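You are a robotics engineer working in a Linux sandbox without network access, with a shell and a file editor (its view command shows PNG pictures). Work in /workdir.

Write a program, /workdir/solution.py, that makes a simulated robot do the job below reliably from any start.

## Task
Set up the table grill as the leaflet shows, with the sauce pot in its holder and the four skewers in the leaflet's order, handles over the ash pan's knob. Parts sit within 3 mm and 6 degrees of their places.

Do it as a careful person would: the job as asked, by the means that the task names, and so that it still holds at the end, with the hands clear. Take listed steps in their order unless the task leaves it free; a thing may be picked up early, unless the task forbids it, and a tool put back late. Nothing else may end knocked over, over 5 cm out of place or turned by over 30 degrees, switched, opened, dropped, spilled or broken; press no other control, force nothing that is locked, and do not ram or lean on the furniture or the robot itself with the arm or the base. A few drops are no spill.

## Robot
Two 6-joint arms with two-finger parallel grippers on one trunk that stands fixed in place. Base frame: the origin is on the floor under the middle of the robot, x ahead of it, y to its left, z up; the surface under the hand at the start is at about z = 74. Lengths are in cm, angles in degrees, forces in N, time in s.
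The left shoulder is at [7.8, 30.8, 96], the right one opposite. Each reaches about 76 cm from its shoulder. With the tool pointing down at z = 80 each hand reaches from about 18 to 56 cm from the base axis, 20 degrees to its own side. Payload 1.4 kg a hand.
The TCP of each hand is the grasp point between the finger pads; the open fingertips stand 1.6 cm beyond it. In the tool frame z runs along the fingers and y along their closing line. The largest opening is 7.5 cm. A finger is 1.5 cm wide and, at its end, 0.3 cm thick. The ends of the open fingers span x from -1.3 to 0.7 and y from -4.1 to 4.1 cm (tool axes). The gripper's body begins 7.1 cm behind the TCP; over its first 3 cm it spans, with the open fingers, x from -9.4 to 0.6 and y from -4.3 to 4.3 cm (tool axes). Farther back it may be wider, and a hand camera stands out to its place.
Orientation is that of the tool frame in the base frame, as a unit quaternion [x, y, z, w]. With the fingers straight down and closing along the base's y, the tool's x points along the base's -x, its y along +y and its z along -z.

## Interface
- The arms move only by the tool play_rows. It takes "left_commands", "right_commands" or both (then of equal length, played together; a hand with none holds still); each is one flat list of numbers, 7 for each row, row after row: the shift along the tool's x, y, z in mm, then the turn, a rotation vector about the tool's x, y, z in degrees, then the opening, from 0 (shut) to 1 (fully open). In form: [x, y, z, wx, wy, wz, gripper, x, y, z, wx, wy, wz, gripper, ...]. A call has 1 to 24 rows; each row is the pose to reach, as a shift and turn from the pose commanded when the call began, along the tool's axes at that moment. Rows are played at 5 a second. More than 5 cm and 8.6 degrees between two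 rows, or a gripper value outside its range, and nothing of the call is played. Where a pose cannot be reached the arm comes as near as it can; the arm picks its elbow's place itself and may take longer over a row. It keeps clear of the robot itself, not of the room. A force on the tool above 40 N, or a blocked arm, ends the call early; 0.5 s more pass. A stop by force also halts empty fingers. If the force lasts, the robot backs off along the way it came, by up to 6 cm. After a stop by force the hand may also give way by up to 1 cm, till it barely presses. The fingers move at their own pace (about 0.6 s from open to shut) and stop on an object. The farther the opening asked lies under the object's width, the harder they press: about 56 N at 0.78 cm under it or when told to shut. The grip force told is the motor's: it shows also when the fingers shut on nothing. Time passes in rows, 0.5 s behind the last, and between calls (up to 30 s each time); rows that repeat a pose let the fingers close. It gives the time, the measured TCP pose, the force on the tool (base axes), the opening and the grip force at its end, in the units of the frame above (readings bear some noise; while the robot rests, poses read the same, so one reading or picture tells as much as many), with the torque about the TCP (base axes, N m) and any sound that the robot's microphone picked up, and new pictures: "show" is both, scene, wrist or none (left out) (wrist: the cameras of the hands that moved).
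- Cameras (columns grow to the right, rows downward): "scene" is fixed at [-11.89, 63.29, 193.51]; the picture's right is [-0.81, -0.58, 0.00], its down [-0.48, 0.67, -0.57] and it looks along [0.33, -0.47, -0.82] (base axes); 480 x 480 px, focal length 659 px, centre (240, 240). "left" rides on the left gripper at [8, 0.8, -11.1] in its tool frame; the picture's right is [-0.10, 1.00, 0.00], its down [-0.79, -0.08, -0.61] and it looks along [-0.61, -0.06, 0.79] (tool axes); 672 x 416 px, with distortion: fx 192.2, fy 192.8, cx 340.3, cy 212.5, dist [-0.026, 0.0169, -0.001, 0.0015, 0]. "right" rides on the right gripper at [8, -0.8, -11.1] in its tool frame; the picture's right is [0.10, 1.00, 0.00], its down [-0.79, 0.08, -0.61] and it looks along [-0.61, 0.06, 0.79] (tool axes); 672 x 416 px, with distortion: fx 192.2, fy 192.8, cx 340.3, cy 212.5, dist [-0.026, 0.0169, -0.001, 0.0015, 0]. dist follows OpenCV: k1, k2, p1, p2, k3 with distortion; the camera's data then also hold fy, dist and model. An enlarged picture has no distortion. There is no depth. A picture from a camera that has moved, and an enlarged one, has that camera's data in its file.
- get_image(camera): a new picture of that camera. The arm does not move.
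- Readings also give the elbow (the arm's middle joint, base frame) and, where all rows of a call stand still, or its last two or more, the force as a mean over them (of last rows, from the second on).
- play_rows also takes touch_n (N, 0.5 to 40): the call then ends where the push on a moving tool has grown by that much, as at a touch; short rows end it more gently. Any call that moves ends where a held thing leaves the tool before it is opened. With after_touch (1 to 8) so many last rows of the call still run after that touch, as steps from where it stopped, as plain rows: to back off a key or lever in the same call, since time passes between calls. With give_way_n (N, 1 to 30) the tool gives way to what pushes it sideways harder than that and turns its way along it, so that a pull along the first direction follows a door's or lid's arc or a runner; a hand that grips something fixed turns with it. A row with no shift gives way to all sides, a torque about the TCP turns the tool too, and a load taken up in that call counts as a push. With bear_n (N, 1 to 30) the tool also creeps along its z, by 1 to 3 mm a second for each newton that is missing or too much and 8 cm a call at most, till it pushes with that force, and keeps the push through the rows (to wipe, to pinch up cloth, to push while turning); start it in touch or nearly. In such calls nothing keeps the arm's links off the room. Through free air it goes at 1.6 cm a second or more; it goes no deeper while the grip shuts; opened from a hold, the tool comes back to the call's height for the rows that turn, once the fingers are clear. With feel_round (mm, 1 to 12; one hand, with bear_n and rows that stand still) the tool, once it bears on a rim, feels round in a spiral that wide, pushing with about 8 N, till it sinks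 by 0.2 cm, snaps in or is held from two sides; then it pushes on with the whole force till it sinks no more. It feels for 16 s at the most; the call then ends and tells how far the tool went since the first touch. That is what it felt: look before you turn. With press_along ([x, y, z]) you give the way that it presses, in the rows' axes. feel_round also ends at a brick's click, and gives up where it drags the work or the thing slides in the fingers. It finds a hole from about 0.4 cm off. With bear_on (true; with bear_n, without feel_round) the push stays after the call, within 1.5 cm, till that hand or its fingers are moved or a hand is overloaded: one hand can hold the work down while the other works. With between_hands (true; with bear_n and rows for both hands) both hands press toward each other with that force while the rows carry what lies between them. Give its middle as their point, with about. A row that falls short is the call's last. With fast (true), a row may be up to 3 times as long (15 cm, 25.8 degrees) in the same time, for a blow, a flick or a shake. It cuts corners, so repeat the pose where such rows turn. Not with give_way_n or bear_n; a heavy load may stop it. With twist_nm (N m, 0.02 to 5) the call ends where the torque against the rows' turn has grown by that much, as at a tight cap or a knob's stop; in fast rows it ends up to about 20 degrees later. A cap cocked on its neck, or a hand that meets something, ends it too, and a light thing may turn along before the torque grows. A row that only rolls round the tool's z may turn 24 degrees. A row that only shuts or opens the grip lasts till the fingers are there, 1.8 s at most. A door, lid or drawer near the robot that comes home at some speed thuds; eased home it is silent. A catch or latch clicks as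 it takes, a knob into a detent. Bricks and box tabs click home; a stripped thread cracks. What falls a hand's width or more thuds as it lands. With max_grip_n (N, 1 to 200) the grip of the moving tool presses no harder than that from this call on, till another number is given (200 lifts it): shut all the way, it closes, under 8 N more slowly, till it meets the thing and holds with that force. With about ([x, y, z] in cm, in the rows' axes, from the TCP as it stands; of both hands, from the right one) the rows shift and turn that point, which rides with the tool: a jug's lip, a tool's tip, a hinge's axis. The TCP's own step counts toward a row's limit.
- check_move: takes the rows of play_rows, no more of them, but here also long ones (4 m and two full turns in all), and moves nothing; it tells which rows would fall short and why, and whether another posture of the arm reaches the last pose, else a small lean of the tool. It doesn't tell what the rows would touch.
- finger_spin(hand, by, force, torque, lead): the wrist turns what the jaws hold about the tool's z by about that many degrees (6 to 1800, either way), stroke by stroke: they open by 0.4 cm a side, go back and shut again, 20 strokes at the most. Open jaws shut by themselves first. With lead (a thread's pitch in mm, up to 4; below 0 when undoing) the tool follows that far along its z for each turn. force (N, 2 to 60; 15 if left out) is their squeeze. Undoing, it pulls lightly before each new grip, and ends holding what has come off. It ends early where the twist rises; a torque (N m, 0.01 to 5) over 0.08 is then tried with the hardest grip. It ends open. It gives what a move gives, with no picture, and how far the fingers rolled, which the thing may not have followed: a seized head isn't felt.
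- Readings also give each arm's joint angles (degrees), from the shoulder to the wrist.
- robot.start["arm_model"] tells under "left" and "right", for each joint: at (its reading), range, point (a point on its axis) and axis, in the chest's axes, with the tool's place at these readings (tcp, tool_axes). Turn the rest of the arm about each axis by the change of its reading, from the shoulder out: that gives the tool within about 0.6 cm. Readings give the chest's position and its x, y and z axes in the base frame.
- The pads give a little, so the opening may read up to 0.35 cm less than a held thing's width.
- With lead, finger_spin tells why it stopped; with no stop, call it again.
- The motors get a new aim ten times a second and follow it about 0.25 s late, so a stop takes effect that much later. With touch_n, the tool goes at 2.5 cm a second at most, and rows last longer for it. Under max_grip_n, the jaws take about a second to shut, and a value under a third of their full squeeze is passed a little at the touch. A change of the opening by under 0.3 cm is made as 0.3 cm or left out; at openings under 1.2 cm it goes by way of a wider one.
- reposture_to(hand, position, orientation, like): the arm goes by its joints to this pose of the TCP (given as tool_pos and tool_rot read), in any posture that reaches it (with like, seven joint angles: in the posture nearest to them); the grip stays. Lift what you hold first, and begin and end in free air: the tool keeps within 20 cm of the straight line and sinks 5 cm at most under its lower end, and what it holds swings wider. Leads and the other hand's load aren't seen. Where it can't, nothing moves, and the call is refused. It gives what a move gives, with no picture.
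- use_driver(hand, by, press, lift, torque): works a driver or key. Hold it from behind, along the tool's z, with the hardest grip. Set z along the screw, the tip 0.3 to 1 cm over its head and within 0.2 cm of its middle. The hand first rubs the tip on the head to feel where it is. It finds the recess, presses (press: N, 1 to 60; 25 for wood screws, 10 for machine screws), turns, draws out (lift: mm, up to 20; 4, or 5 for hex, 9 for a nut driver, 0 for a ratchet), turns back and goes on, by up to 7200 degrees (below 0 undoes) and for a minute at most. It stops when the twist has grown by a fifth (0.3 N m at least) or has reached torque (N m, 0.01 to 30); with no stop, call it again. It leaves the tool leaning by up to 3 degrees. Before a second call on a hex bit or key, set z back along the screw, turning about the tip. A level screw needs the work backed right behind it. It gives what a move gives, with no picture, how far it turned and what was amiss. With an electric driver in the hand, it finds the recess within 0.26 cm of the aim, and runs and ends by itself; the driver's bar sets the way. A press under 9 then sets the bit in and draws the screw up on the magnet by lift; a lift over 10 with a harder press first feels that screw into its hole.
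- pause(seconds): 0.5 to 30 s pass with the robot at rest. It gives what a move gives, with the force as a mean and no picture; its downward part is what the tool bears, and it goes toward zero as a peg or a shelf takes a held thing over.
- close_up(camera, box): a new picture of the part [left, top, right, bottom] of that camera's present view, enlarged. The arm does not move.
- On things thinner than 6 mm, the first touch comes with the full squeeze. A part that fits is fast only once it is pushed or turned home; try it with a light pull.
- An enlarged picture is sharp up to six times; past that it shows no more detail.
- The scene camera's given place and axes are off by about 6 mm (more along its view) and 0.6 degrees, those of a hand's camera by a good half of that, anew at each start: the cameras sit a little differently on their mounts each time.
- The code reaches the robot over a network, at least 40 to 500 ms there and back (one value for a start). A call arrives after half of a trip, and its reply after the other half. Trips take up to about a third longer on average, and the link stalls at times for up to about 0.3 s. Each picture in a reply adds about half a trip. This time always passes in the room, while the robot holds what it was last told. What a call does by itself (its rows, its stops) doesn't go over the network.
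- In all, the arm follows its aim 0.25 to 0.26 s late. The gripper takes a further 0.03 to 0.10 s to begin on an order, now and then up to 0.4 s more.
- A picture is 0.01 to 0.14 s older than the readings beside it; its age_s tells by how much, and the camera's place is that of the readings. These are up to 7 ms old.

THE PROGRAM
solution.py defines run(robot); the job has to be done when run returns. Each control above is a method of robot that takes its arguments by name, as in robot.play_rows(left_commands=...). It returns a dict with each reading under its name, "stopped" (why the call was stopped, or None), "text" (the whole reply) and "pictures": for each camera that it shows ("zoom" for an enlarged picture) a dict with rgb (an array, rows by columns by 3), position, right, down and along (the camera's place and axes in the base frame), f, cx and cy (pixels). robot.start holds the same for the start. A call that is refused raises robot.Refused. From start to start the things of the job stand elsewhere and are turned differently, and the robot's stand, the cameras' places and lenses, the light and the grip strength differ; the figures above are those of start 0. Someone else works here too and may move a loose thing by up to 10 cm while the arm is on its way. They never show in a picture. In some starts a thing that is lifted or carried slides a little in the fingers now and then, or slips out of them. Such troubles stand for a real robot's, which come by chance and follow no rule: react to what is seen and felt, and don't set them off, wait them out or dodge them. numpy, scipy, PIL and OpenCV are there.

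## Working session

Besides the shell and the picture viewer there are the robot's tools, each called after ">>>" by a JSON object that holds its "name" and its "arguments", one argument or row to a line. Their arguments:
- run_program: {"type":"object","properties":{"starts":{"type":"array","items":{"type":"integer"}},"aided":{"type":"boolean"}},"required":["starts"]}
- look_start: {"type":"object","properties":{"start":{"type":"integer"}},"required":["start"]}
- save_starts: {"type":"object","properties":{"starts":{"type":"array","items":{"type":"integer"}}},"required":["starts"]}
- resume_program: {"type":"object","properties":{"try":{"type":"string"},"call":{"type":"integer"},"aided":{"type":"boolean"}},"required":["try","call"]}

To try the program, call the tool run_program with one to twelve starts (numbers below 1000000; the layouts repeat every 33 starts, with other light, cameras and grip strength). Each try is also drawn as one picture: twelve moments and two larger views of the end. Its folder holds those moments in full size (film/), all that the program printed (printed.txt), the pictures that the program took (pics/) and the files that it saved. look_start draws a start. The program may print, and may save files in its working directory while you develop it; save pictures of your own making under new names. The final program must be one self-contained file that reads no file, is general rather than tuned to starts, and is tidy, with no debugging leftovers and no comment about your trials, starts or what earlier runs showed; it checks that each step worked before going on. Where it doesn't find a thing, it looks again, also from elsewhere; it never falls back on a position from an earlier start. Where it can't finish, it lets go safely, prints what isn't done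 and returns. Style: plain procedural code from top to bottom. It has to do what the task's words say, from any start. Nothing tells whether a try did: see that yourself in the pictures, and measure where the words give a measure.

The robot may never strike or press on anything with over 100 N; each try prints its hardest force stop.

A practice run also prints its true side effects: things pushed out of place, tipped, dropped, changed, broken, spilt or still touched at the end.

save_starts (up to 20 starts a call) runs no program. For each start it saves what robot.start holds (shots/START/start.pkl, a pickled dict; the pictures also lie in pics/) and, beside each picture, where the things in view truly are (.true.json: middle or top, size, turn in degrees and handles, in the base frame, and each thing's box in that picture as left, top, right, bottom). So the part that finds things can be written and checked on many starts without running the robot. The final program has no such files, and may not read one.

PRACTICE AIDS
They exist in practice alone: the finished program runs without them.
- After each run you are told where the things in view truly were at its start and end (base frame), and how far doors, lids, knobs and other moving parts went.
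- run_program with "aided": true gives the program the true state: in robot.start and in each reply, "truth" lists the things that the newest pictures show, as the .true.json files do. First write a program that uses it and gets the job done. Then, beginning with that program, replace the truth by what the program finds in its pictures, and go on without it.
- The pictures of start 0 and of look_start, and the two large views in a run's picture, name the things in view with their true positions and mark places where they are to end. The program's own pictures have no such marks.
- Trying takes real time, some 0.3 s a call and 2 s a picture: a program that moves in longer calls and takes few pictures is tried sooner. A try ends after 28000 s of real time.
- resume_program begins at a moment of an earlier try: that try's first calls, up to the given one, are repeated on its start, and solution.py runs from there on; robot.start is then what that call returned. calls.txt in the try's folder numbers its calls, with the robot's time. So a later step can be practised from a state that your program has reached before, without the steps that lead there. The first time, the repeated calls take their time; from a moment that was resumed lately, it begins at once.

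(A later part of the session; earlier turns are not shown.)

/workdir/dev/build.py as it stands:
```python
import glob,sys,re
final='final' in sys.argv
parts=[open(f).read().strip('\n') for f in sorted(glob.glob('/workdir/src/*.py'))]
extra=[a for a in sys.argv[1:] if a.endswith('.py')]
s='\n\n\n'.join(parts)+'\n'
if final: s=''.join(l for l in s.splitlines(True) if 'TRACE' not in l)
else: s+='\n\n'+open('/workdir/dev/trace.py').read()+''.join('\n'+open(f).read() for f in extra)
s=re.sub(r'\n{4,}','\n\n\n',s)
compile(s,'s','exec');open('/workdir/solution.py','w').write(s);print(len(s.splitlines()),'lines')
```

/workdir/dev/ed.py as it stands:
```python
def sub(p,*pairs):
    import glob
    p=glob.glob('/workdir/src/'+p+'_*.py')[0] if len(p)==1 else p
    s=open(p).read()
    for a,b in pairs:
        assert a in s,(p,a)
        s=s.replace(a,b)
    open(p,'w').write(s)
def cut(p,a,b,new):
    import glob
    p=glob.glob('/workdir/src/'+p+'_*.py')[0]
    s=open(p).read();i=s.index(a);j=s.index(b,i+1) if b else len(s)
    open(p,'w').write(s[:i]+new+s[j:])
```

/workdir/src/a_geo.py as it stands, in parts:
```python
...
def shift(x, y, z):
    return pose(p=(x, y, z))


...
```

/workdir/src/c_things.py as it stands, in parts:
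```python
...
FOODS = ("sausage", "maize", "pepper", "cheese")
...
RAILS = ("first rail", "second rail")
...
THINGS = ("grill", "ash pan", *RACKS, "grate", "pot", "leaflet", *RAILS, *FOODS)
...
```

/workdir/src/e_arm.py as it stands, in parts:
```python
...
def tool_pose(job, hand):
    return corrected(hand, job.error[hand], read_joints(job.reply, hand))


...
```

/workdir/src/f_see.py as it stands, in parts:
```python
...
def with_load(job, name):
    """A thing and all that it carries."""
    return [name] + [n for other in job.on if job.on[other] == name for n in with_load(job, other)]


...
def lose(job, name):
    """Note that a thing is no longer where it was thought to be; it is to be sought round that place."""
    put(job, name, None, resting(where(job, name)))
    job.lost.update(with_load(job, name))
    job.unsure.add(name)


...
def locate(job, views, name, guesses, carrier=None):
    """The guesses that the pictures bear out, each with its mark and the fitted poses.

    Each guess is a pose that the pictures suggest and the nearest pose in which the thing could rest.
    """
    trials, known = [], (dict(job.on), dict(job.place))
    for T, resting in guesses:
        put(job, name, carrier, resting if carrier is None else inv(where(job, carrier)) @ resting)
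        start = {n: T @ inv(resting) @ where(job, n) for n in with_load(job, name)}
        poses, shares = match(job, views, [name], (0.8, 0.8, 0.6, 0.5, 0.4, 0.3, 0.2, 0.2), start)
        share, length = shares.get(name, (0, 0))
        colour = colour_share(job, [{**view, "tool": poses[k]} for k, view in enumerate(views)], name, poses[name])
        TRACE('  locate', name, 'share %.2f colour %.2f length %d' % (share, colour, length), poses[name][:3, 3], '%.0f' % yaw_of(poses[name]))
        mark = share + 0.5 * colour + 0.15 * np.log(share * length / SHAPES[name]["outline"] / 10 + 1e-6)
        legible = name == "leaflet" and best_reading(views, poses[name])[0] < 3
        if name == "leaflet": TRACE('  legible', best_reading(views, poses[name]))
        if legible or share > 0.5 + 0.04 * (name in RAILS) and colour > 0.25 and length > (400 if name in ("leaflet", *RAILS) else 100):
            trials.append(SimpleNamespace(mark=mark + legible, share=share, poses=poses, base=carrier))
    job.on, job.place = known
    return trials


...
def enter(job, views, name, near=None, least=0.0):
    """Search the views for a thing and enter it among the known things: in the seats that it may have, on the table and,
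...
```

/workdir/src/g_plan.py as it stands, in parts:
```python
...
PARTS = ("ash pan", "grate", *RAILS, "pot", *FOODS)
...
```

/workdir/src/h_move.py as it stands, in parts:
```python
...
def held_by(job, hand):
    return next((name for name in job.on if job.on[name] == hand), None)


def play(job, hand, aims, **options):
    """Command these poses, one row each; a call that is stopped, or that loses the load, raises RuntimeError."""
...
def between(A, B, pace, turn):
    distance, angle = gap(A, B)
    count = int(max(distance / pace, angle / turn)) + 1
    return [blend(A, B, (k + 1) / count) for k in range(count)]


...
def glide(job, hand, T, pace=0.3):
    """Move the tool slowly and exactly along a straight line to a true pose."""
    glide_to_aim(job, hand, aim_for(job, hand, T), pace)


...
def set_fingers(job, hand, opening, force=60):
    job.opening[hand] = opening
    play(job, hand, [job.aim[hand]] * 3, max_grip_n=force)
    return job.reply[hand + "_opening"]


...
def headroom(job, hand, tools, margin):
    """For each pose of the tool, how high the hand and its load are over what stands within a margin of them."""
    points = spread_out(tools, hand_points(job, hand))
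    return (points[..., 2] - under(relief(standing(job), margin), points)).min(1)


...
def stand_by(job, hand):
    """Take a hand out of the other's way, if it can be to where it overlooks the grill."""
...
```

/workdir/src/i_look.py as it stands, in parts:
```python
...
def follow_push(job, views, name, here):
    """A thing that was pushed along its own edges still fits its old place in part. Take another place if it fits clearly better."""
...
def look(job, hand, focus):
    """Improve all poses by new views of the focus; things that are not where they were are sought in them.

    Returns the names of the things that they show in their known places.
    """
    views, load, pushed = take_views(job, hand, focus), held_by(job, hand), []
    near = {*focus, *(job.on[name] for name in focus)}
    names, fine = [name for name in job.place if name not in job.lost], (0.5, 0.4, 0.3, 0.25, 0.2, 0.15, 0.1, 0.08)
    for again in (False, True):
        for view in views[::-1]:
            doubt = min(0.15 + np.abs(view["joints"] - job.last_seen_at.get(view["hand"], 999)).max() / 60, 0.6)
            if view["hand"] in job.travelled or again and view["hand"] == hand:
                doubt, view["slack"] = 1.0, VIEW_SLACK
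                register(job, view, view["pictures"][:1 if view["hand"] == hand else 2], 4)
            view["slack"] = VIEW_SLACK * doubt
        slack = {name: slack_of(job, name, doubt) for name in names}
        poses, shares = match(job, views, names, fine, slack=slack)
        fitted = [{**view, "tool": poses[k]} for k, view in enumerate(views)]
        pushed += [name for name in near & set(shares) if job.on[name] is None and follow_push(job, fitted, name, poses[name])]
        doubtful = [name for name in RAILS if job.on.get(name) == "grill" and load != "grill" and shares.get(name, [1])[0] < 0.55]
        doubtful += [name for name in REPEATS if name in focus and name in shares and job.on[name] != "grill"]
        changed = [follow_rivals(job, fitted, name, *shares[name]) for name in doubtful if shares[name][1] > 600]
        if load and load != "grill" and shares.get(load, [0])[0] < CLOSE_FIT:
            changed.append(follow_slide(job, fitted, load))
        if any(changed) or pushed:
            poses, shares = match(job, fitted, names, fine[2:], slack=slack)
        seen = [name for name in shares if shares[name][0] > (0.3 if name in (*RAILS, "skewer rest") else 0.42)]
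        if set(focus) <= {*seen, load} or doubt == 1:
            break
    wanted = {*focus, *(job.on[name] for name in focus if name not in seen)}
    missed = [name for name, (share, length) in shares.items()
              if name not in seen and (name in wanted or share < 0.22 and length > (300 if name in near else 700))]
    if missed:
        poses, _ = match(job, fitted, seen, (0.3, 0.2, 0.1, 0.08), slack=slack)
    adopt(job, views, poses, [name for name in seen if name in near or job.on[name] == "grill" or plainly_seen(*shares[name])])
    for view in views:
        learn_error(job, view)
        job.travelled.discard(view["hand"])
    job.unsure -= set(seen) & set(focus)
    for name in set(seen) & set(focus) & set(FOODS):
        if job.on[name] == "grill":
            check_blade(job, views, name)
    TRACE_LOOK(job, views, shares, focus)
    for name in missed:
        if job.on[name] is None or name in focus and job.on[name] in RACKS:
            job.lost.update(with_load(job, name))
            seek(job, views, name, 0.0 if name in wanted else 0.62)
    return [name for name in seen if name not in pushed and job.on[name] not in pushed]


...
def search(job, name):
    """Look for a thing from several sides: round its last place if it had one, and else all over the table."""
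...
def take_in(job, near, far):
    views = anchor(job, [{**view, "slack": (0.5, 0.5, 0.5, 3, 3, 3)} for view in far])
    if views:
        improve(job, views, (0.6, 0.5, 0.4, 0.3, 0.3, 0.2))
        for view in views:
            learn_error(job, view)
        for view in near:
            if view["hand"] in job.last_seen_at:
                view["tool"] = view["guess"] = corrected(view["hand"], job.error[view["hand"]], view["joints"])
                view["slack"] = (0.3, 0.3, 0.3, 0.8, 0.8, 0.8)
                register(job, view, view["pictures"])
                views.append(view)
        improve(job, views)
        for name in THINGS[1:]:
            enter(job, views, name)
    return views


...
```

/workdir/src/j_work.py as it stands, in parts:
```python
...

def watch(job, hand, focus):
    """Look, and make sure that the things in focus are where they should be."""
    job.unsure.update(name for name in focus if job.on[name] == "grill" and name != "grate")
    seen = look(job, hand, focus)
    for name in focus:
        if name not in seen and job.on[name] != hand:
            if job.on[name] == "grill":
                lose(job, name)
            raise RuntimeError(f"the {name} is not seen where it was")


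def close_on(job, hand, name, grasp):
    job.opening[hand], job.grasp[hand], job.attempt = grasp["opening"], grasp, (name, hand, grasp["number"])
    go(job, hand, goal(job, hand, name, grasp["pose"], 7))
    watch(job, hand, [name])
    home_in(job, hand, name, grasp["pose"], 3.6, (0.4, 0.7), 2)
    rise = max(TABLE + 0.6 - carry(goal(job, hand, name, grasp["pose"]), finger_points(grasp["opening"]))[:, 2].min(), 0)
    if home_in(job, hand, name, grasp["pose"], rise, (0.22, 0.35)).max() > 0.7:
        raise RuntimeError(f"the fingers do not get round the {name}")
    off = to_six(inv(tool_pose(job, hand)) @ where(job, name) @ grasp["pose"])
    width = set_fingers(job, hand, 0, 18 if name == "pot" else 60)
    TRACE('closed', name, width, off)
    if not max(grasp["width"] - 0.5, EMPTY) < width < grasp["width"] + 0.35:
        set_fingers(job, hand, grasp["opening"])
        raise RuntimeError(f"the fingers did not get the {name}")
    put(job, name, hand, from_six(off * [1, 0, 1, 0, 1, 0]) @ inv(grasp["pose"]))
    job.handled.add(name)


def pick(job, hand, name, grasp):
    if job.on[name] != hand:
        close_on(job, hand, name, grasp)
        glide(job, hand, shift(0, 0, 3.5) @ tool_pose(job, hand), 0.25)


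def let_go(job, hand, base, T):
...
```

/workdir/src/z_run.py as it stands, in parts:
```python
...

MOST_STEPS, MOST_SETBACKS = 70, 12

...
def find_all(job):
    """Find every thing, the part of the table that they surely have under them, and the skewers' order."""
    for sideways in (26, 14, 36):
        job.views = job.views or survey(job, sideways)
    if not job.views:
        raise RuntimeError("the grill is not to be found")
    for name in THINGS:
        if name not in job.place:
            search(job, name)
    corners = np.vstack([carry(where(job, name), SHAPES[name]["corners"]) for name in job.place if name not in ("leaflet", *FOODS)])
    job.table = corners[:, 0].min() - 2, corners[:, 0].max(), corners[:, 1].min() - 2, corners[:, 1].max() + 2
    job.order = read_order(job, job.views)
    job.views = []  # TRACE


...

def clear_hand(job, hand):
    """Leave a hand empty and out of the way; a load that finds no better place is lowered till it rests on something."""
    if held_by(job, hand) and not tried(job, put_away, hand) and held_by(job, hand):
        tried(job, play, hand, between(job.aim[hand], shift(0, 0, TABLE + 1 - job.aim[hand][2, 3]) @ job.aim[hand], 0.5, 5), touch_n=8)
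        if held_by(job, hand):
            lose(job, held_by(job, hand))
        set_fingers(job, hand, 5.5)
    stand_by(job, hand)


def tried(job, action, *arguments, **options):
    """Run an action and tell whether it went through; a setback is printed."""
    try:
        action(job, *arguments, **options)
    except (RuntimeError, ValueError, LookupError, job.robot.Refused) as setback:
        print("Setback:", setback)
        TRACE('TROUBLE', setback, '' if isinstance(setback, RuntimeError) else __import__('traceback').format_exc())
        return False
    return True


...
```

```bash
cd /workdir && cat src/c_things.py; cat dev/moved.py; cat /tmp/d.py; cat dev/x_drop.py; cat dev/ed.py
```

```text
# ---------------------------------------------------------------- the things of the job, each in its own frame

def grill_shape():
    """Origin on the table under the box; x toward the pot's holder, the slot for the ash pan on the -y side."""
    parts = [("red", box(-11, 11, -6.5, 6.5, 1.12, 1.4)), ("red", box(-11, 11, 6.13, 6.5, 1.4, 9.2)),
             ("red", box(-7.75, 7.75, -6.5, -6.13, 3.88, 9.2)),
             ("black", rod(16, 0, 2.8, 4.6, 5.72, sides=28)), ("black", box(11, 13.4, -0.97, 0.97, 4.1, 4.8))]
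    rings = [rod(16, 0, 2.52, 4.6, 5.72, sides=28)]
    for s in (-1, 1):
        parts += [("red", box(s * 10.63, s * 11, -6.13, 6.13, 1.4, 9.2)), ("red", box(s * 7.75, s * 11, -6.5, -6.13, 1.4, 9.2)),
                  ("black", box(s * 7.75, s * 10.63, -6.13, 6.13, 1.4, 4.58))]
        parts += [("black", rod(s * 11.8, y, 0.9, 6.66, 9.2, sides=16)) for y in (-5, 5)]
        rings += [rod(s * 11.8, y, 0.63, 6.66, 9.2, sides=12) for y in (-5, 5)]
    return make_shape(parts, rings)


def pan_shape():
    """Origin at the foot of the front plate's back; the tray runs along +y, the knob along -y."""
    rim = [(-7.55, 0), (7.55, 0), (7.55, 11.1), (6.65, 12), (-6.65, 12), (-7.55, 11.1)]
    parts = [("steel", box(-8.4, 8.4, -0.3, 0, 0, 2.8)), ("steel", prism(rim, 0, 0.35)),
             ("brown", box(-1.28, 1.28, -3.28, -0.3, 0.6, 2.4))]
    return make_shape(parts + [("steel", wall(rim[i - 1], rim[i], 0.26, 0.35, 1.78)) for i in range(6)])


def grate_shape():
    parts = [("black", box(-9.65, 9.65, -0.37, 0.37, 0, 0.42)), ("black", box(-1.95, 1.95, -0.35, 0.35, 0.42, 3.18))]
    for s in (-1, 1):
        parts += [("black", box(-10.2, 10.2, s * 5.05, s * 5.8, 0, 0.42)), ("black", box(s * 9.65, s * 10.2, -5.05, 5.05, 0, 0.42))]
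    parts += [("black", box(x - 0.28, x + 0.28, -5.05, 5.05, 0, 0.42)) for x in 1.805 * np.arange(-4.5, 5)]
    return make_shape(parts, step=0.6)


def notched_plate(half, foot, top, y):
    """The solids of an upright plate with four notches for skewers."""
    floor = top - 1.42
    solids = [prism([(-half, foot), (half, foot), (half, floor), (-half, floor)], y - 0.15, y + 0.15, 1)]
    for k in range(5):
        a, b = (k - 2.5) * 4.8, (k - 1.5) * 4.8
        outline = [(a + 0.5, floor), (a + 0.5, top - 0.77), (a + 1.09, top)] if k else [(-half, floor), (-half, top)]
        outline += [(b - 1.09, top), (b - 0.5, top - 0.77), (b - 0.5, floor)] if k < 4 else [(half, top), (half, floor)]
        solids.append(prism(outline, y - 0.15, y + 0.15, 1))
    return [("mirror", solid) for solid in solids]


def rail_shape():
    """Origin midway between the lower ends of its two pins."""
    return make_shape(notched_plate(11.8, 2.82, 5.98, 0) + [("mirror", solid) for x in (-11.8, 11.8) for solid in
                      (rod(x, 0, 0.38, 0.4, 6, sides=12), rod(x, 0, 0.38, 0.4, 0, scale=0.5, sides=12))])


def stand_shape():
    holes = [rod(x, y, 0.52, 0, 2, sides=12) for x in (-11.8, 11.8) for y in (-2.2, 2.2)]
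    return make_shape([("brown", box(-13.5, 13.5, -3.4, 3.4, 0, 2))], holes)


def rest_shape():
    return make_shape([("brown", box(-11.38, 11.38, -6, 6, 0, 1.25))]
                      + notched_plate(11.38, 1.25, 4.57, -5) + notched_plate(11.38, 1.25, 4.57, 5))


def pot_shape():
    return make_shape([("blue", rod(0, 0, 2.1, 0, 4.35, scale=2.47 / 2.1, sides=32))])


def skewer_shape(food):
    """Origin in the middle of the food; the blade lies flat and points along +y."""
    parts = [("handle", rod(0, 0, 0.8, -14.13, -7.9, 1, sides=16)), ("mirror", box(-0.35, 0.35, -7.5, 7.6, -0.1, 0.1))]
    parts += [("handle", rod(0, 0, 0.8, a, b, 1, 0.75, sides=16)) for a, b in ((-14.13, -14.53), (-7.9, -7.5))]
    if food == "maize":
        parts.append(("yellow", rod(0, 0, 1.45, -3.92, 3.92, 1, sides=16)))
    if food == "cheese":
        parts.append(("cream", box(-1.3, 1.3, -3.88, 3.88, -0.9, 0.9)))
    if food == "pepper":
        parts += [("green", box(-1.15, 1.15, y - 0.72, y + 0.72, -1.15, 1.15)) for y in 2.06 * np.arange(-1.5, 2)]
    if food == "sausage":
        for y in (-1.95, 1.95):
            parts += [("red", rod(0, 0, 1.37, y - 1.05, y + 1.05, 1, sides=16))]
            parts += [("red", rod(0, 0, 1.37, y + s * 1.05, y + s * 1.94, 1, 0.63, sides=16)) for s in (-1, 1)]
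    return make_shape(parts)


BLADE = make_shape([("mirror", box(-0.35, 0.35, a, b, -0.12, 0.12)) for a, b in ((-7.5, -3.9), (3.9, 7.6))], step=0.15)
BOARD = shift(0, -9.65, 0) @ spin(0, -28)


def leaflet_shape():
    """Origin under the middle of its easel; the board faces -y, and BOARD is the frame of its printed face."""
    shape = make_shape([("paper", carry(BOARD, box(-21, 21, 0, 0.3, 0, 29.7)))], step=0.8)
    shape["bulk"] = [box(-21, 21, 2.33 * k - 9.65, 9.65, 0, 4.4 * k + 4.4) for k in range(6)]
    return shape


FOODS = ("sausage", "maize", "pepper", "cheese")
SLOTS = (-7.2, -2.4, 2.4, 7.2)
RAILS = ("first rail", "second rail")
RACKS = ("rail stand", "skewer rest")
THINGS = ("grill", "ash pan", *RACKS, "grate", "pot", "leaflet", *RAILS, *FOODS)
SHAPES = {"grill": grill_shape(), "ash pan": pan_shape(), "grate": grate_shape(), "rail stand": stand_shape(),
          "skewer rest": rest_shape(), "pot": pot_shape(), "leaflet": leaflet_shape(), **{name: rail_shape() for name in RAILS},
          **{food: skewer_shape(food) for food in FOODS}}


def finger_solids(opening, grow=0.0):
    """The two fingers in the tool's frame; each cut gives z, the front's x, the back's x and the thickness."""
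    cuts = [(1.55 + grow, 0.52, -0.65, 0.25), (0.6, 0.52, -1.56, 0.45), (-1, 0.62, -2.65, 0.6), (-2.5, 0.79, -3.57, 0.98),
            (-4, 0.94, -4.59, 1.45), (-5.5, 1.1, -7.1, 1.9), (-6.9, 1.1, -10, 2.7)]
    inner, solids = opening / 2 - grow, []
    for s in (-1, 1):
        rings = [[(front + grow, s * inner, z), (back - grow, s * inner, z), (back - grow, s * (inner + 0.2 + 2 * grow), z),
                  (front + grow, s * (inner + thick + 2 * grow), z)] for z, front, back, thick in cuts]
        solids += [np.array(rings[i:i + 2]) for i in range(len(cuts) - 1)]
    return solids


def hand_solids(opening, grow=0.0):
    return finger_solids(opening, grow) + [box(-9.6, 1.0, -4.5, 4.5, -9.3, -6.9), rod(-4.4, 0, 3.2, -27, -9.3, sides=8)]


CAMERA_SOLIDS = [box(7.7, 9.9, -2, 2, -13.2, -11), box(-1.5, 7.7, -1.2, 1.2, -13.2, -11.6)]


def fingertips_shape():
    """The ends of the open fingers; black as they are, only their outline shows."""
    shape = make_shape([("black", solid) for k, solid in enumerate(finger_solids(7.5)) if k % 6 < 4], step=0.2)
    ends = shape["points"][:, 2] > -3.9
    return {**shape, **{key: shape[key][ends] for key in ("points", "runs", "lengths", "n1", "n2")}, "sharp": np.zeros(ends.sum(), bool)}
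# moved.py TAG: replays first looks with the belief about the thing (or its rack) displaced
import lib
from lib import *
import re,multiprocessing as mp,time,collections
def cases():
    out=[];rng=np.random.default_rng(1)
    for f in sorted(glob.glob('/workdir/runs/03[678]_start*/trace.txt')):
        run,s=map(int,re.search(r'(\d+)_start(\d+)',f).groups());name=None
        for l in open(f):
            m=re.search(r'\] bring (.*?) (?:[0-9.]+|inf) ',l)
            if m: name=m.group(1)
            if '] plan' in l and ' [] ' in l+' ' and 'plan 1 ' not in l: name='grill'
            m=re.search(r'look (\d+) (\w+) ',l)
            if m and name:
                st=re.findall(r'\*([a-z ]{3,5}) ([\d.]+)/',l)
                if len(st)==1 and st[0][0].strip()==name[:5].strip() and float(st[0][1])>0.5:
                    a=rng.integers(4)*np.pi/2+rng.normal(0,0.12);out.append((run,s,int(m.group(1)),name,rng.uniform(1.2,8)*np.array([np.cos(a),np.sin(a),0])))
                name=None
    return out
def replay(c):
    run,s,n,name,d=c
    job,v,tr=load_look(run,s,n);views=[v]+v['more'];hand=v['hand']
    if job.on[name] in ('grill',*SIDE): return None
    before=pickle.load(open(rd(run,s)+f"/look{n-1}.pkl","rb"))[0] if n>1 else None
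    ref=inv(v['tool'])@where(job,name);mover=job.on[name] or name
    if before: job.error,job.doubt,job.last_seen_at=before['error'],before['doubt'],before['last_seen_at']
    job.travelled={w['hand'] for w in views}
    job.place[mover]=job.place[mover]@shift(*d)
    for w in views: w['tool']=w['guess']=tool_pose(job,w['hand']);w['slack']=VIEW_SLACK
    lib.take_views=lambda *a:views
    t=time.time();del VERB[:]
    seen=lib.look(job,hand,[name]);mid=SHAPES[name]['middle']
    e=np.linalg.norm(carry(inv(v['tool'])@where(job,name),mid)-carry(ref,mid))
    kind=('seen ok' if e<0.8 else 'SEEN WRONG') if name in seen else 'lost' if name in job.lost else 'refound' if e<1.2 else 'refound wrong'
    return c,mover,kind,e,time.time()-t
if __name__=='__main__':
    C=cases();by=collections.defaultdict(list)
    for c in C: by['food' if c[3] in FOODS else 'rail' if c[3] in RAILS else c[3]].append(c)
    C=[c for k,v in by.items() for c in v[::max(len(v)//24,1)][:26]]
    if 'still' in sys.argv: C=[(*c[:4],0*c[4]) for c in C]
    with mp.Pool(2) as p: R=[r for r in p.map(replay,C,1) if r]
    pickle.dump(R,open('/tmp/moved_%s.pkl'%sys.argv[1],'wb'))
    for m in sorted({r[1] for r in R}): print(m,dict(collections.Counter(r[2] for r in R if r[1]==m)),'%.1f s'%np.mean([r[4] for r in R if r[1]==m]))
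    for r in R:
        if 'rong' in r[2].lower(): print(r[0][:4],r[0][4][:2].round(1),r[2],'%.1f'%r[3])
from moved import *
R=pickle.load(open('/tmp/moved_%s.pkl'%sys.argv[1],'rb'))
for r in R:
    if 'rong' in r[2].lower():
        replay(r[0]);print(r[0][:4],r[0][4][:2].round(1),r[2],'%.1f'%r[3])
        for x in VERB:
            if 'locate' not in x: print('   ',x[:150])
# development only: drop parts once, to practise the recovery
_pick=pick; _dropped=set(); _rng=[None]
MOST_STEPS,MOST_SETBACKS=110,30
def pick(job,hand,name,grasp):
    _pick(job,hand,name,grasp)
    if _rng[0] is None: _rng[0]=np.random.default_rng(int(abs(job.robot.start['left_tool_pos'][0])*1000))
    r=_rng[0]
    if name in _dropped or name in RAILS or name=='pot': return
    _dropped.add(name)
    if r.random()<(0.75 if name in FOODS else 0.4):
        d=np.r_[r.normal(0,2.0,2),r.uniform(0,6)]
        play(job,hand,between(job.aim[hand],shift(0,0,d[2])@job.aim[hand],1.5,5)+between(shift(0,0,d[2])@job.aim[hand],shift(*d)@job.aim[hand]@spin(2,r.normal(0,8)),1.5,5))
        TRACE('TEXT DROP',name,d)
        set_fingers(job,hand,job.grasp[hand]['width']+1.5)
        lose(job,name)
        raise RuntimeError('dropped '+name)
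def sub(p,*pairs):
    import glob
    p=glob.glob('/workdir/src/'+p+'_*.py')[0] if len(p)==1 else p
    s=open(p).read()
    for a,b in pairs:
        assert a in s,(p,a)
        s=s.replace(a,b)
    open(p,'w').write(s)
def cut(p,a,b,new):
    import glob
    p=glob.glob('/workdir/src/'+p+'_*.py')[0]
    s=open(p).read();i=s.index(a);j=s.index(b,i+1) if b else len(s)
    open(p,'w').write(s[:i]+new+s[j:])
```

```bash
cd /workdir && ls runs | tail -20; ls runs/039_start308 | head; cat runs/039_start308/printed.txt | head -20; grep -n "" runs/039_start308/calls.txt | sed -n '1,5p' | cut -c1-400; wc -l runs/039_start308/calls.txt; sed -n 200,363p src/g_plan.py
```

```text
038_start254
038_start255
038_start256
038_start257
038_start258
039_start300
039_start301
039_start302
039_start303
039_start304
039_start305
039_start306
039_start307
039_start308
039_start309
039_start310
039_start311
040_start304
040_start308
041_start308
calls.txt
film
film.png
pics
printed.txt
solution.py
Setback: the ash pan has slipped out of the fingers
Setback: there is no room to work at the grill
Setback: the ash pan is not to be found
Setback: the ash pan is not to be found
Setback: the ash pan is not to be found
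Setback: the ash pan is not to be found
Setback: the ash pan is not to be found
Setback: the ash pan is not to be found
Setback: the ash pan is not to be found
Setback: the ash pan is not to be found
Setback: the ash pan is not to be found
Setback: the ash pan is not to be found
Not in place: ash pan, grate, first rail, second rail, pot, sausage, maize, pepper, cheese
1:1 5.5 s play_rows
2:2 6.6 s play_rows
3:3 10.7 s play_rows
4:4 14.4 s play_rows
5:5 14.7 s close_up
855 runs/039_start308/calls.txt
                  TABLE + (1.4 if name in FOODS else 0))
    spots = spots[np.linalg.norm(spots[:, :2, 3] - here[:2, 3], axis=1) < 45]
    taken = relief(others) > TABLE + 0.1
    points = spread_out(spots, footprint(name))
    room = under(distances(taken if way is None else taken | swept(way)), points).min(1)
    overhang = np.maximum([x0, y0] - points[..., :2], points[..., :2] - [x1, y1]).max((1, 2)).clip(0)
    brink = np.maximum(x0 + 6 - points[..., 0].min(1), 0) * (name == "pot" or name in FOODS)
    extra = np.maximum(3.5 - room, 0) / 2 + overhang / 2 + brink / 3 + np.linalg.norm(spots[:, :2, 3] - here[:2, 3], axis=1) / 25
    index = np.flatnonzero((overhang <= (3 if name in ("ash pan", "grate") else 0)) & (room > 1.2))
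    index = index[np.argsort(extra[index])[:1500]]
    if not len(index):
        return np.inf, None, None, None
    later = there = grasp_costs(job, name, spots[index], surroundings(others))
    if way is not None:
        later = grasp_costs(job, name, spots[index], surroundings(standing(job, [name, "grill"]) + built_up(name, way[-1])))
    onward = (later + seating.min(2)[..., None]).min((0, 1))
    cost, hand, grasp, spot = cheapest(lifting_costs(job, name)[..., None] + there + onward + extra[index])
    return cost, hand, GRASPS[name][grasp], spots[index[spot]]


# ---------------------------------------------------------------- where the grill has to stand, and its way there

PARTS = ("ash pan", "grate", *RAILS, "pot", *FOODS)
GRILL_LOW = np.vstack([filled(-11, 11, -6.5, 6.5), [(x, y, 0) for x in (-12.6, 12.6) for y in (-5.6, 5.6)]])
GRILL_HIGH = np.vstack([rod(16, 0, 2.8, 0, 0, sides=10)[0], [(13, 0, 0), (16, 0, 0)]])
LANE = np.vstack([filled(-8.5, 8.5, -21, -6.5), filled(-4, 4, -25, -21)])
SECOND_GRASP = 5.0


def built_up(name, grill):
    """The grill in this pose with the tall parts that it bears when the named one is due, as (name, pose) pairs."""
    tall = [(RAILS[0], shift(0, -5, 7)), (RAILS[1], shift(0, 5, 7)), ("pot", shift(16, 0, 5))]
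    return [("grill", grill)] + [(part, grill @ T) for part, T in tall if PARTS.index(part) < PARTS.index(name) and name not in RAILS]


def working_costs(job, grills):
    """How hard each part is to bring in for each of these poses of the grill: from where it is, and once it is set down anew."""
    work, middle, live = {}, flat(85, 0, 0), np.ones(len(grills), bool)
    for name in PARTS:
        if job.on[name] == "grill" or not live.any():
            continue
        grids, costs = surroundings(built_up(name, middle)), []
        free = lifting_costs(job, name, ["grill"])
        lifting = np.repeat(free[..., None], live.sum(), 2)
        if job.on[name] not in SIDE:
            beside = middle @ np.linalg.inv(grills[live]) @ where(job, name)
            near = np.linalg.norm(beside[:, :2, 3] - middle[:2, 3], axis=1) < 36
            for k in np.flatnonzero(np.isfinite(free).any(0) & near.any()):
                lifting[:, k, near] += crowding(grids, beside[near] @ GRASPS[name][k]["pose"], GRASPS[name][k]["opening"])
        again = np.inf if name in RAILS else SECOND_GRASP + 3 * (name in FOODS) + (lifting.min((0, 1)) if np.isfinite(free).any() else 0)
        for seat in seats_for(job, name)[:1 if name == "pot" else None]:
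            held = middle @ (shift(0, -PAN_STOP, 0.3) if name == "ash pan" else np.eye(4)) @ seat
            tight = np.array([crowding(grids, (held @ grasp["pose"])[None], grasp["release"]) for grasp in GRASPS[name]])
            seating = seat_costs(job, name, grills[live], seat) + tight
            anew = 1.5 * seating.min((0, 1))
            pairs = (lifting.min(1) + seating.min(1)).min(0) if name == "pot" else (lifting + seating).min((0, 1))
            costs.append((np.minimum(pairs, anew + again), anew))
        work[name] = np.full((2, len(grills)), np.inf)
        work[name][:, live] = np.reshape(costs, (-1, 2, 2, live.sum())).min(1).mean(0) if name in RAILS else np.min(costs, 0)
        live &= np.isfinite(work[name][int(job.on[name] is None)])
    return work


def grill_ways(job, loose):
    """Some cheap ways for the grill for each choice of loose things to clear away, as (cost, those things, its poses)."""
    here, (x0, x1, _, _) = where(job, "grill"), job.table
    axes = [here[k, 3] + 2.0 * np.arange(min((low - here[k, 3]) // 2, 0), max((high - here[k, 3]) // 2, 0) + 1)
            for k, low, high in ((0, 34, 60), (1, -36, 14))] + [yaw_of(here) + np.arange(0, 360, 10.0)]
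    grills = flats(*axes)
    number = np.arange(len(grills)).reshape([len(axis) for axis in axes])
    start = number[np.abs(axes[0] - here[0, 3]).argmin(), np.abs(axes[1] - here[1, 3]).argmin(), 0]
    low, high, lane = (spread_out(grills, points) for points in (GRILL_LOW, GRILL_HIGH, LANE))
    rooms, lanes = {}, {}
    for name in ["fixed"] + loose:
        heights = relief(standing(job, loose + ["grill"]) if name == "fixed" else [(name, where(job, name))])
        clear = distances(heights > TABLE + 0.1)
        room = np.minimum(under(clear, low).min(1), under(distances(heights > TABLE + 3.5), high).min(1))
        if name == "fixed":
            room = np.minimum(room, np.minimum(low[..., 0].min(1) - x0 + 2.5, x1 + 6 - low[..., 0].max(1)))
        rooms[name] = np.where(room >= min(1.6, max(room[start] - 0.3, 0.1)), room, 0)
        lanes[name] = (under(clear, lane).min(1) > 1.2) | (name == "ash pan") | (job.on["ash pan"] == "grill")
    ends = np.zeros(number.shape, bool)
    ends[np.unravel_index(start, number.shape)[0] % 2::2, np.unravel_index(start, number.shape)[1] % 2::2, ::2] = True
    ends = ends.ravel() & (rooms["fixed"] > 0) & lanes["fixed"]
    costs = working_costs(job, grills[ends])
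    steps = []
    for i, j, k in itertools.product((-1, 0, 1), repeat=3):
        a = number[max(-i, 0):len(axes[0]) - max(i, 0), max(-j, 0):len(axes[1]) - max(j, 0)]
        b = np.roll(number, (-i, -j, -k), (0, 1, 2))[max(-i, 0):len(axes[0]) - max(i, 0), max(-j, 0):len(axes[1]) - max(j, 0)]
        steps.append(np.c_[a.ravel(), b.ravel(), np.full(a.size, 0.2 * np.sqrt(i * i + j * j + k * k) + 1e-6)])
    steps = np.vstack(steps)
    a, b = steps[:, 0].astype(int), steps[:, 1].astype(int)
    ways = []
    for cleared in (c for count in range(len(loose) + 1) for c in itertools.combinations(loose, count)):
        kept = [name for name in rooms if name not in cleared]
        room, work = np.min([rooms[name] for name in kept], 0), np.full(len(grills), np.inf)
        work[ends] = sum(cost[int(name in cleared)] for name, cost in costs.items())
        tight, free = np.maximum(4 - room, 0), room[b] > 0
        graph = csr_matrix((steps[free, 2] * (1 + tight[b[free]]), (a[free], b[free])), (len(grills),) * 2)
        length, before = dijkstra(graph, indices=start, return_predecessors=True)
        cost = np.where(np.all([lanes[name] for name in kept], 0), work + length + (length > 0) * (5 + 4 * job.chores + tight), np.inf)
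        cost += sum((3 if name == "pot" else 6) + 6 * job.chores for name in cleared)
        for end in set(best_apart(grills, -cost, 6, 5, 25)) & set(np.flatnonzero(np.isfinite(cost))):
            way = [end]
            while way[-1] != start:
                way.append(before[way[-1]])
            ways.append((cost[end], cleared, grills[way[::-1]]))
    return sorted(ways, key=lambda way: way[0])


def swept(way):
    """The cells that the grill passes over on its way, with the lane that the ash pan needs at its end."""
    taken = np.zeros(CELLS, np.uint8)
    for points in [*spread_out(way, GRILL_LOW), *spread_out(way, GRILL_HIGH), carry(way[-1], LANE)]:
        cv2.fillConvexPoly(taken, cv2.convexHull(np.rint((points[:, :2] - CORNER)[:, ::-1] / CELL).astype(np.int32)), 1)
    return distances(taken > 0) < 1.2


def route(job, name):
    """The cheapest way for a part to its seat, as its cost, the hand, the grasp, and the seat or else a spot to grasp it anew."""
    seating = seating_costs(job, name, where(job, "grill"))
    cost, hand, k, seat = cheapest(lifting_costs(job, name)[..., None] + seating)
    if cost > SECOND_GRASP and name not in RAILS:
        detour, other, grasp, spot = parking(job, name, seating)
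        if detour + SECOND_GRASP < cost:
            return detour + SECOND_GRASP, other, grasp, None, spot
    return cost, hand, GRASPS[name][k], seats_for(job, name)[seat], None


def grill_plan(job):
    """The grill's way and the moves that clear it, each as (name, hand, grasp, spot); None if there is none."""
    loose = [name for name in PARTS if job.on[name] is None and name not in job.lost and np.isfinite(lifting_costs(job, name).min())]
    least, best, known = np.inf, None, job.place
    for total, cleared, way in grill_ways(job, loose)[:30]:
        job.place, moves = dict(known), []
        for name in sorted(cleared, key=lambda name: SHAPES[name]["radius"]):
            if total < least:
                grids = surroundings(built_up(name, way[-1]))
                seating = np.concatenate([seat_costs(job, name, way[-1:], seat, grids) for seat in seats_for(job, name)], 2)
                cost, hand, grasp, job.place[name] = parking(job, name, np.minimum(seating, 3 * SECOND_GRASP), way)
                moves.append((name, hand, grasp, job.place[name]))
                total += cost / 2
        job.place["grill"] = way[-1]
        if total < least and job.on["ash pan"] != "grill":
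            total += min(route(job, "ash pan")[0], 60) / 2
        if total < least:
            least, best = total, (way, moves)
    job.place = known
    return best


def plan_aside(job):
    """A plan that only draws the grill a little away from the loose things that it keeps the hands from; None if there is none."""
    hemmed = [name for name in PARTS if job.on[name] is None
              and lifting_costs(job, name, ["grill"]).min() < np.inf == lifting_costs(job, name).min()]
    here, clear = where(job, "grill"), distances(relief(standing(job, ["grill"])) > TABLE + 0.1)
    for end in sorted(nudged(here, 7.5, 24), key=lambda T: np.dot(gap(here, T), (1, 0.25))) if hemmed else ():
        way = np.array([here, *between(here, end, 2, 10)])
        room = under(clear, spread_out(way, np.vstack([GRILL_LOW, GRILL_HIGH]))).min(1)
        if room[-1] > 1.5 and room.min() >= min(room[0] - 0.3, 1.5) and len(way) > 2:
            grids = [surroundings(standing(job, [name, "grill"]) + built_up(name, end)) for name in hemmed]
            if all(grasp_costs(job, name, where(job, name)[None], grid).min() < 2 for name, grid in zip(hemmed, grids)):
                return way, []
    return None
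```

```bash
cd /workdir && ls runs/041_start308 runs/039_start308/film; cat runs/041_start308/printed.txt | cut -c1-300 | head -30; ls runs/039_start308/pics | head -60 | tr '\n' ' '; sed -n 30,75p runs/039_start308/calls.txt | tr '\n' ';'
```

```text
runs/039_start308/film:
00_0s.png
01_44s.png
02_165s.png
03_237s.png
04_330s.png
05_462s.png
06_744s.png
07_1044s.png
08_1296s.png
09_1516s.png
10_1874s.png
11_2185s.png

runs/041_start308:
calls.txt
film
film.png
pics
printed.txt
solution.py
t: 517.0
left_tool_pos: [35.52, 46.71, 107.41]
left_tool_rot: [0.184, 0.915, -0.034, 0.358]
left_force: [-0.5, 0.1, 0.2]
left_ft_torque: [0.03, -0.04, 0.0]
left_opening: 7.46
left_gripper_force: 0.0
left_joint angles: [-40.4, -2.0, 0.0, 89.8, 66.0, 55.7, -54.9]
left_elbow: [6.79, 30.7, 122.41]
right_tool_pos: [44.29, 1.97, 82.38]
right_tool_rot: [0.962, -0.272, -0.009, -0.013]
right_force: [7.6, 7.8, -2.4]
right_ft_torque: [-0.07, -0.05, 0.0]
right_opening: 0.22
right_gripper_force: 58.2
right_joint angles: [44.2, 54.7, 0.0, 59.8, 64.7, 88.3, -104.2]
right_elbow: [22.89, -13.61, 111.18]
right joints allow a turn about the tool's z of: [60.0, -10.0]
chest position: [-0.0, 0.02, 96.0]
chest axes: [[1.0, 0.0, 0.0], [0.0, 1.0, 0.0], [0.0, 0.0, 1.0]]
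right [('table grill', [52.3, -18.8, 78.6], 0), ('ash pan', [46.9, 4.5, 79.1], 5)]
left [('table grill', [52.3, -18.8, 78.6], 0), ('ash pan', [46.9, 4.5, 79.1], 5)]
scene [('table grill', [52.3, -18.8, 78.6], 0), ('ash pan', [46.9, 4.5, 79.1], 5)]
000_left.json 000_left.png 000_right.json 000_right.png 000_scene.json 000_scene.png 007_zoom.json 007_zoom.png 008_zoom.json 008_zoom.png 009_zoom.json 009_zoom.png 013_zoom.json 013_zoom.png 014_zoom.json 014_zoom.png 015_zoom.json 015_zoom.png 024_zoom.json 024_zoom.png 025_zoom.json 025_zoom.png 026_zoom.json 026_zoom.png 030_zoom.json 030_zoom.png 031_zoom.json 031_zoom.png 032_zoom.json 032_zoom.png 039_right.json 039_right.png 040_zoom.json 040_zoom.png 041_zoom.json 041_zoom.png 045_right.json 045_right.png 046_zoom.json 046_zoom.png 047_zoom.json 047_zoom.png 052_right.json 052_right.png 053_zoom.json 053_zoom.png 056_right.json 056_right.png 057_zoom.json 057_zoom.png 059_right.json 059_right.png 060_zoom.json 060_zoom.png 071_right.json 071_right.png 072_zoom.json 072_zoom.png 074_right.json 074_right.png 30 92.3 s get_image;31 92.7 s close_up;32 93.0 s close_up;33 96.8 s play_rows;34 100.6 s play_rows;35 100.8 s get_image;36 101.1 s close_up;37 101.4 s close_up;38 131.0 s play_rows;39 132.8 s play_rows;40 136.5 s play_rows;41 136.7 s get_image;42 137.0 s close_up;43 142.6 s play_rows;44 142.8 s get_image;45 143.1 s close_up;46 148.4 s play_rows;47 148.7 s get_image;48 148.9 s close_up;49 152.1 s play_rows;50 157.8 s play_rows;51 159.3 s play_rows;52 164.8 s play_rows;53 170.3 s play_rows;54 172.0 s play_rows;55 175.8 s play_rows;56 175.9 s get_image;57 176.2 s close_up;58 181.7 s play_rows;59 181.9 s get_image;60 182.2 s close_up;61 186.9 s play_rows;62 188.4 s play_rows;63 193.9 s play_rows;64 195.1 s play_rows;65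 196.4 s play_rows;66 196.6 s get_image;67 196.9 s close_up;68 202.7 s play_rows;69 208.2 s play_rows;70 211.9 s play_rows;71 217.6 s play_rows;72 221.6 s play_rows;73 225.3 s play_rows;74 225.5 s get_image;75 225.9 s close_up;
```

View /workdir/runs/039_start308/film.png

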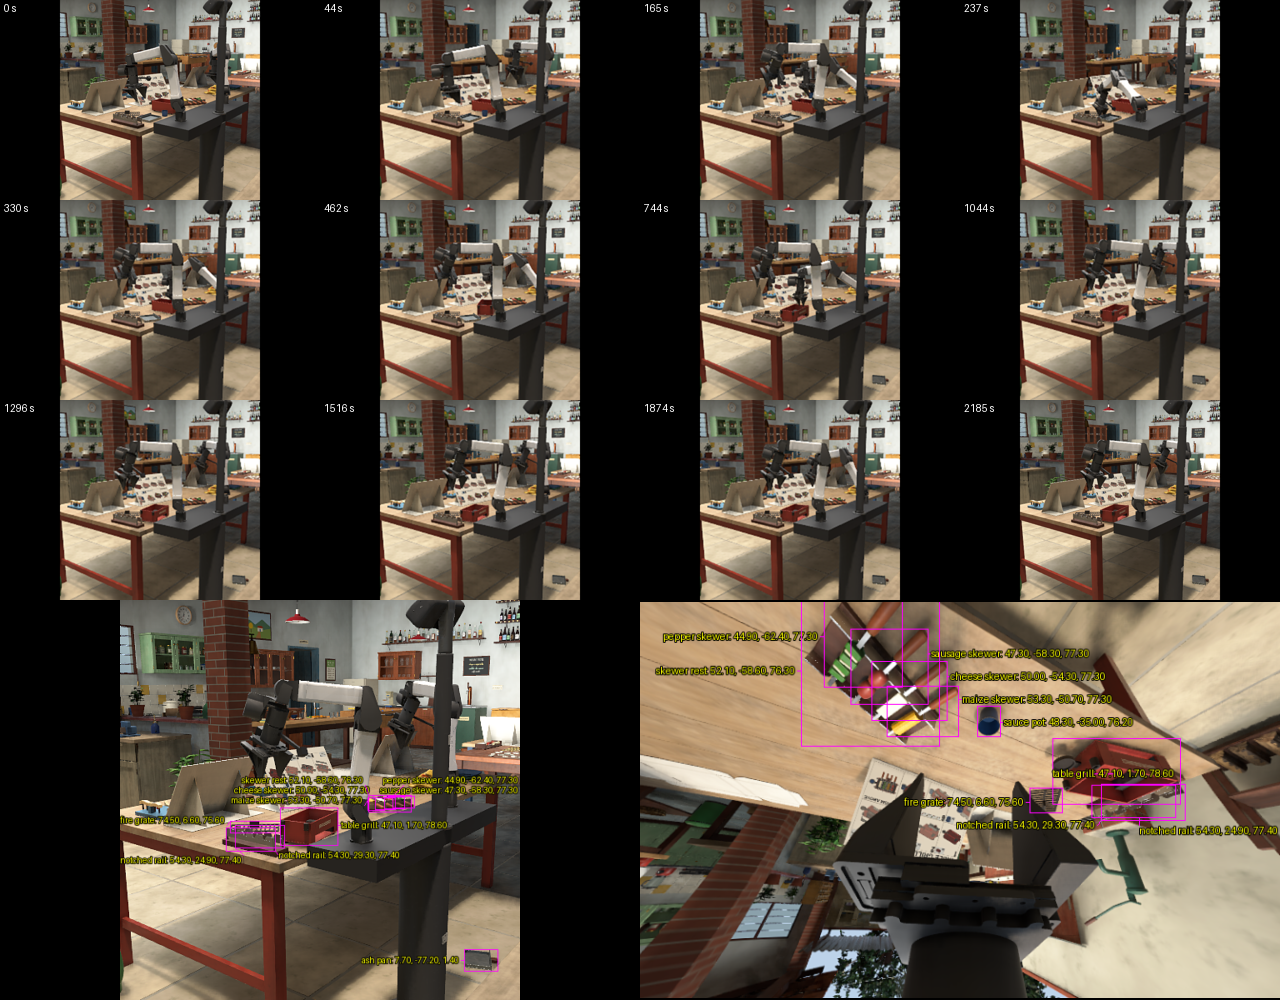

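```bash
cd /workdir && cat > /tmp/e.py <<'EOF'
from ed import *
sub('i',("for name in near & set(shares) if job.on[name] is None and follow_push(job, fitted, name, poses[name])]",
         "for name in set(focus) & set(shares) & set(PARTS) if not job.on[name] and follow_push(job, fitted, name, poses[name])]"),
        ("    near = {*focus, *(job.on[name] for name in focus)}\n",""),
        ("    wanted = {*focus, *(job.on[name] for name in focus if name not in seen)}\n",
         "    near = {*focus, *(job.on[name] for name in focus)}\n    wanted = {*focus, *(job.on[name] for name in focus if name not in seen)}\n"),
        ("return [name for name in seen if name not in pushed and job.on[name] not in pushed]","return [name for name in seen if name not in pushed]"),
        ("""        for name in THINGS[1:]:
            enter(job, views, name)
""","""        for name in THINGS[1:]:
            if name not in FOODS or "skewer rest" in job.place:
                enter(job, views, name)
"""))
sub('z',("        if name not in job.place:\n            search(job, name)","        if name not in job.place and not enter(job, job.views, name):\n            search(job, name)"),
        ("MOST_STEPS, MOST_SETBACKS = 70, 12","MOST_STEPS, MOST_SETBACKS = 80, 18"))
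cut('z','def clear_hand','def tried','''def clear_hand(job, hand):
    """Leave a hand empty and out of the way."""
    if held_by(job, hand) and not tried(job, put_away, hand) and held_by(job, hand):
        tried(job, lay_down, hand)
    stand_by(job, hand)


''')
sub('f',("""        if legible or share > 0.5 + 0.04 * (name in RAILS) and colour""","""        least = 0.54 if name in RAILS else 0.45 if name == "skewer rest" else 0.5
        if legible or share > least and colour"""))
sub('j',('''def watch(job, hand, focus):
    """Look, and make sure that the things in focus are where they should be."""
''','''def lay_down(job, hand):
    """Lower the load straight onto whatever is under it, and open the fingers there."""
    lower = shift(0, 0, min(0.5 - headroom(job, hand, tool_pose(job, hand)[None], 0)[0], 0)) @ job.aim[hand]
    play(job, hand, between(job.aim[hand], lower, 0.6, 5) + [lower] * 2)
    lose(job, held_by(job, hand))
    set_fingers(job, hand, job.grasp[hand]["release"])


def check_hold(job, hand):
    """A load that has slid so far that the fingers hold a thinner part of it is about to fall."""
    name = held_by(job, hand)
    if name and job.reply[hand + "_opening"] < job.grasp[hand]["width"] - 1:
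        lay_down(job, hand)
        raise RuntimeError(f"the {name} has slid in the fingers")


def watch(job, hand, focus):
    """Look, and make sure that the things in focus are where they should be."""
    check_hold(job, hand)
'''),
('''def close_on(job, hand, name, grasp):
''','''def missed(job, name, trouble):
    """A grasp has failed. Unless the thing is on the grill, it is to be sought anew, as it may only seem to be in that place."""
    if job.on[name] != "grill":
        job.lost.update(with_load(job, name))
    return RuntimeError(f"the fingers {trouble} the {name}")


def close_on(job, hand, name, grasp):
'''),
('raise RuntimeError(f"the fingers do not get round the {name}")','raise missed(job, name, "do not get round")'),
('raise RuntimeError(f"the fingers did not get the {name}")','raise missed(job, name, "did not get")'),
('''        glide(job, hand, shift(0, 0, 3.5) @ tool_pose(job, hand), 0.25)
''','''        glide(job, hand, shift(0, 0, 3.5) @ tool_pose(job, hand), 0.25)
        check_hold(job, hand)
'''))
EOF
dev/py /tmp/e.py; sed -n 180,232p src/i_look.py; awk 'length>140 && !/TRACE/{print FILENAME": "FNR" "length}' src/*; grep -n "missed" src/*.py | cut -c1-120
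```

```text
    return views


def look(job, hand, focus):
    """Improve all poses by new views of the focus; things that are not where they were are sought in them.

    Returns the names of the things that they show in their known places.
    """
    views, load, pushed = take_views(job, hand, focus), held_by(job, hand), []
    names, fine = [name for name in job.place if name not in job.lost], (0.5, 0.4, 0.3, 0.25, 0.2, 0.15, 0.1, 0.08)
    for again in (False, True):
        for view in views[::-1]:
            doubt = min(0.15 + np.abs(view["joints"] - job.last_seen_at.get(view["hand"], 999)).max() / 60, 0.6)
            if view["hand"] in job.travelled or again and view["hand"] == hand:
                doubt, view["slack"] = 1.0, VIEW_SLACK
                register(job, view, view["pictures"][:1 if view["hand"] == hand else 2], 4)
            view["slack"] = VIEW_SLACK * doubt
        slack = {name: slack_of(job, name, doubt) for name in names}
        poses, shares = match(job, views, names, fine, slack=slack)
        fitted = [{**view, "tool": poses[k]} for k, view in enumerate(views)]
        pushed += [name for name in set(focus) & set(shares) & set(PARTS) if not job.on[name] and follow_push(job, fitted, name, poses[name])]
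        doubtful = [name for name in RAILS if job.on.get(name) == "grill" and load != "grill" and shares.get(name, [1])[0] < 0.55]
        doubtful += [name for name in REPEATS if name in focus and name in shares and job.on[name] != "grill"]
        changed = [follow_rivals(job, fitted, name, *shares[name]) for name in doubtful if shares[name][1] > 600]
        if load and load != "grill" and shares.get(load, [0])[0] < CLOSE_FIT:
            changed.append(follow_slide(job, fitted, load))
        if any(changed) or pushed:
            poses, shares = match(job, fitted, names, fine[2:], slack=slack)
        seen = [name for name in shares if shares[name][0] > (0.3 if name in (*RAILS, "skewer rest") else 0.42)]
        if set(focus) <= {*seen, load} or doubt == 1:
            break
    near = {*focus, *(job.on[name] for name in focus)}
    wanted = {*focus, *(job.on[name] for name in focus if name not in seen)}
    missed = [name for name, (share, length) in shares.items()
              if name not in seen and (name in wanted or share < 0.22 and length > (300 if name in near else 700))]
    if missed:
        poses, _ = match(job, fitted, seen, (0.3, 0.2, 0.1, 0.08), slack=slack)
    adopt(job, views, poses, [name for name in seen if name in near or job.on[name] == "grill" or plainly_seen(*shares[name])])
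    for view in views:
        learn_error(job, view)
        job.travelled.discard(view["hand"])
    job.unsure -= set(seen) & set(focus)
    for name in set(seen) & set(focus) & set(FOODS):
        if job.on[name] == "grill":
            check_blade(job, views, name)
    TRACE_LOOK(job, views, shares, focus)
    for name in missed:
        if job.on[name] is None or name in focus and job.on[name] in RACKS:
            job.lost.update(with_load(job, name))
            seek(job, views, name, 0.0 if name in wanted else 0.62)
    return [name for name in seen if name not in pushed]


src/i_look.py: 200 142
src/i_look.py:213:    missed = [name for name, (share, length) in shares.items()
src/i_look.py:215:    if missed:
src/i_look.py:226:    for name in missed:
src/j_work.py:53:def missed(job, name, trouble):
src/j_work.py:67:        raise missed(job, name, "do not get round")
src/j_work.py:73:        raise missed(job, name, "did not get")
```

```bash
cd /workdir && cat > /tmp/e.py <<'EOF'
from ed import *
sub('j',("def missed(","def failed_grasp("),("raise missed(","raise failed_grasp("))
cut('j','def lay_down','def check_hold','''def lay_down(job, hand):
    """Lower the load straight onto whatever is under it, and open the fingers there."""
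    name, room = held_by(job, hand), headroom(job, hand, tool_pose(job, hand)[None], 0)[0]
    lower = shift(0, 0, min(0.5 - room, 0)) @ job.aim[hand]
    tried(job, play, hand, between(job.aim[hand], lower, 0.6, 5) + [lower] * 2)
    lose(job, name)
    set_fingers(job, hand, job.grasp[hand]["release"])


''')
sub('z',("        tried(job, lay_down, hand)\n","        lay_down(job, hand)\n"))
sub('i',("""        pushed += [name for name in set(focus) & set(shares) & set(PARTS) if not job.on[name] and follow_push(job, fitted, name, poses[name])]
""","""        loose = [name for name in focus if name in PARTS and name in shares and job.on[name] is None]
        pushed += [name for name in loose if follow_push(job, fitted, name, poses[name])]
"""))
EOF
dev/py /tmp/e.py; cp -r src dev/src_bak13; python3 dev/build.py && python3 -m pyflakes solution.py 2>&1 | head; cd dev && time ./py moved.py b 2>&1 | tail -22
```

```text
2478 lines
python3.13: No module named pyflakes
(38, 257, 26, 'grate') [-0.   1.7] SEEN WRONG 1.2
(36, 207, 36, 'first rail') [-3.3  0.5] SEEN WRONG 2.0
(36, 210, 49, 'first rail') [ 3.1 -0.1] SEEN WRONG 2.2
(36, 214, 36, 'first rail') [6.4 0.6] SEEN WRONG 6.1
(36, 218, 68, 'first rail') [-0.1  2.5] refound wrong 1.4
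(36, 219, 44, 'first rail') [-7.8  0.3] SEEN WRONG 9.5
(36, 220, 45, 'first rail') [-0.4 -3.8] SEEN WRONG 1.4
(36, 222, 41, 'first rail') [-3.1 -0.3] SEEN WRONG 2.7
(36, 226, 57, 'first rail') [-0.  -1.5] SEEN WRONG 1.2
(36, 227, 47, 'first rail') [ 3.8 -0.2] SEEN WRONG 4.2
(36, 229, 48, 'first rail') [-0.4 -4.4] refound wrong 5.3
(37, 218, 38, 'first rail') [-0.4  4.6] SEEN WRONG 4.7
(37, 231, 117, 'first rail') [-3.   0.1] SEEN WRONG 2.3
(37, 232, 52, 'first rail') [ 0.  -3.3] SEEN WRONG 1.0
(37, 238, 55, 'second rail') [-3.1 -0.1] SEEN WRONG 0.9
(37, 244, 51, 'second rail') [-6.  -0.1] SEEN WRONG 5.9
(37, 246, 48, 'second rail') [3.7 0.2] SEEN WRONG 4.8
(37, 250, 84, 'second rail') [-0.9 -5.7] refound wrong 1.3
(38, 231, 57, 'second rail') [-4.6  0.4] SEEN WRONG 4.8
(38, 232, 48, 'second rail') [-7.9 -0.3] SEEN WRONG 7.7
(38, 252, 79, 'pepper') [-6.1 -0.3] refound wrong 1.8
(38, 256, 68, 'maize') [ 5.8 -0.2] refound wrong 2.2
real	1m19.045s
user	2m31.271s
sys	0m1.296s
```

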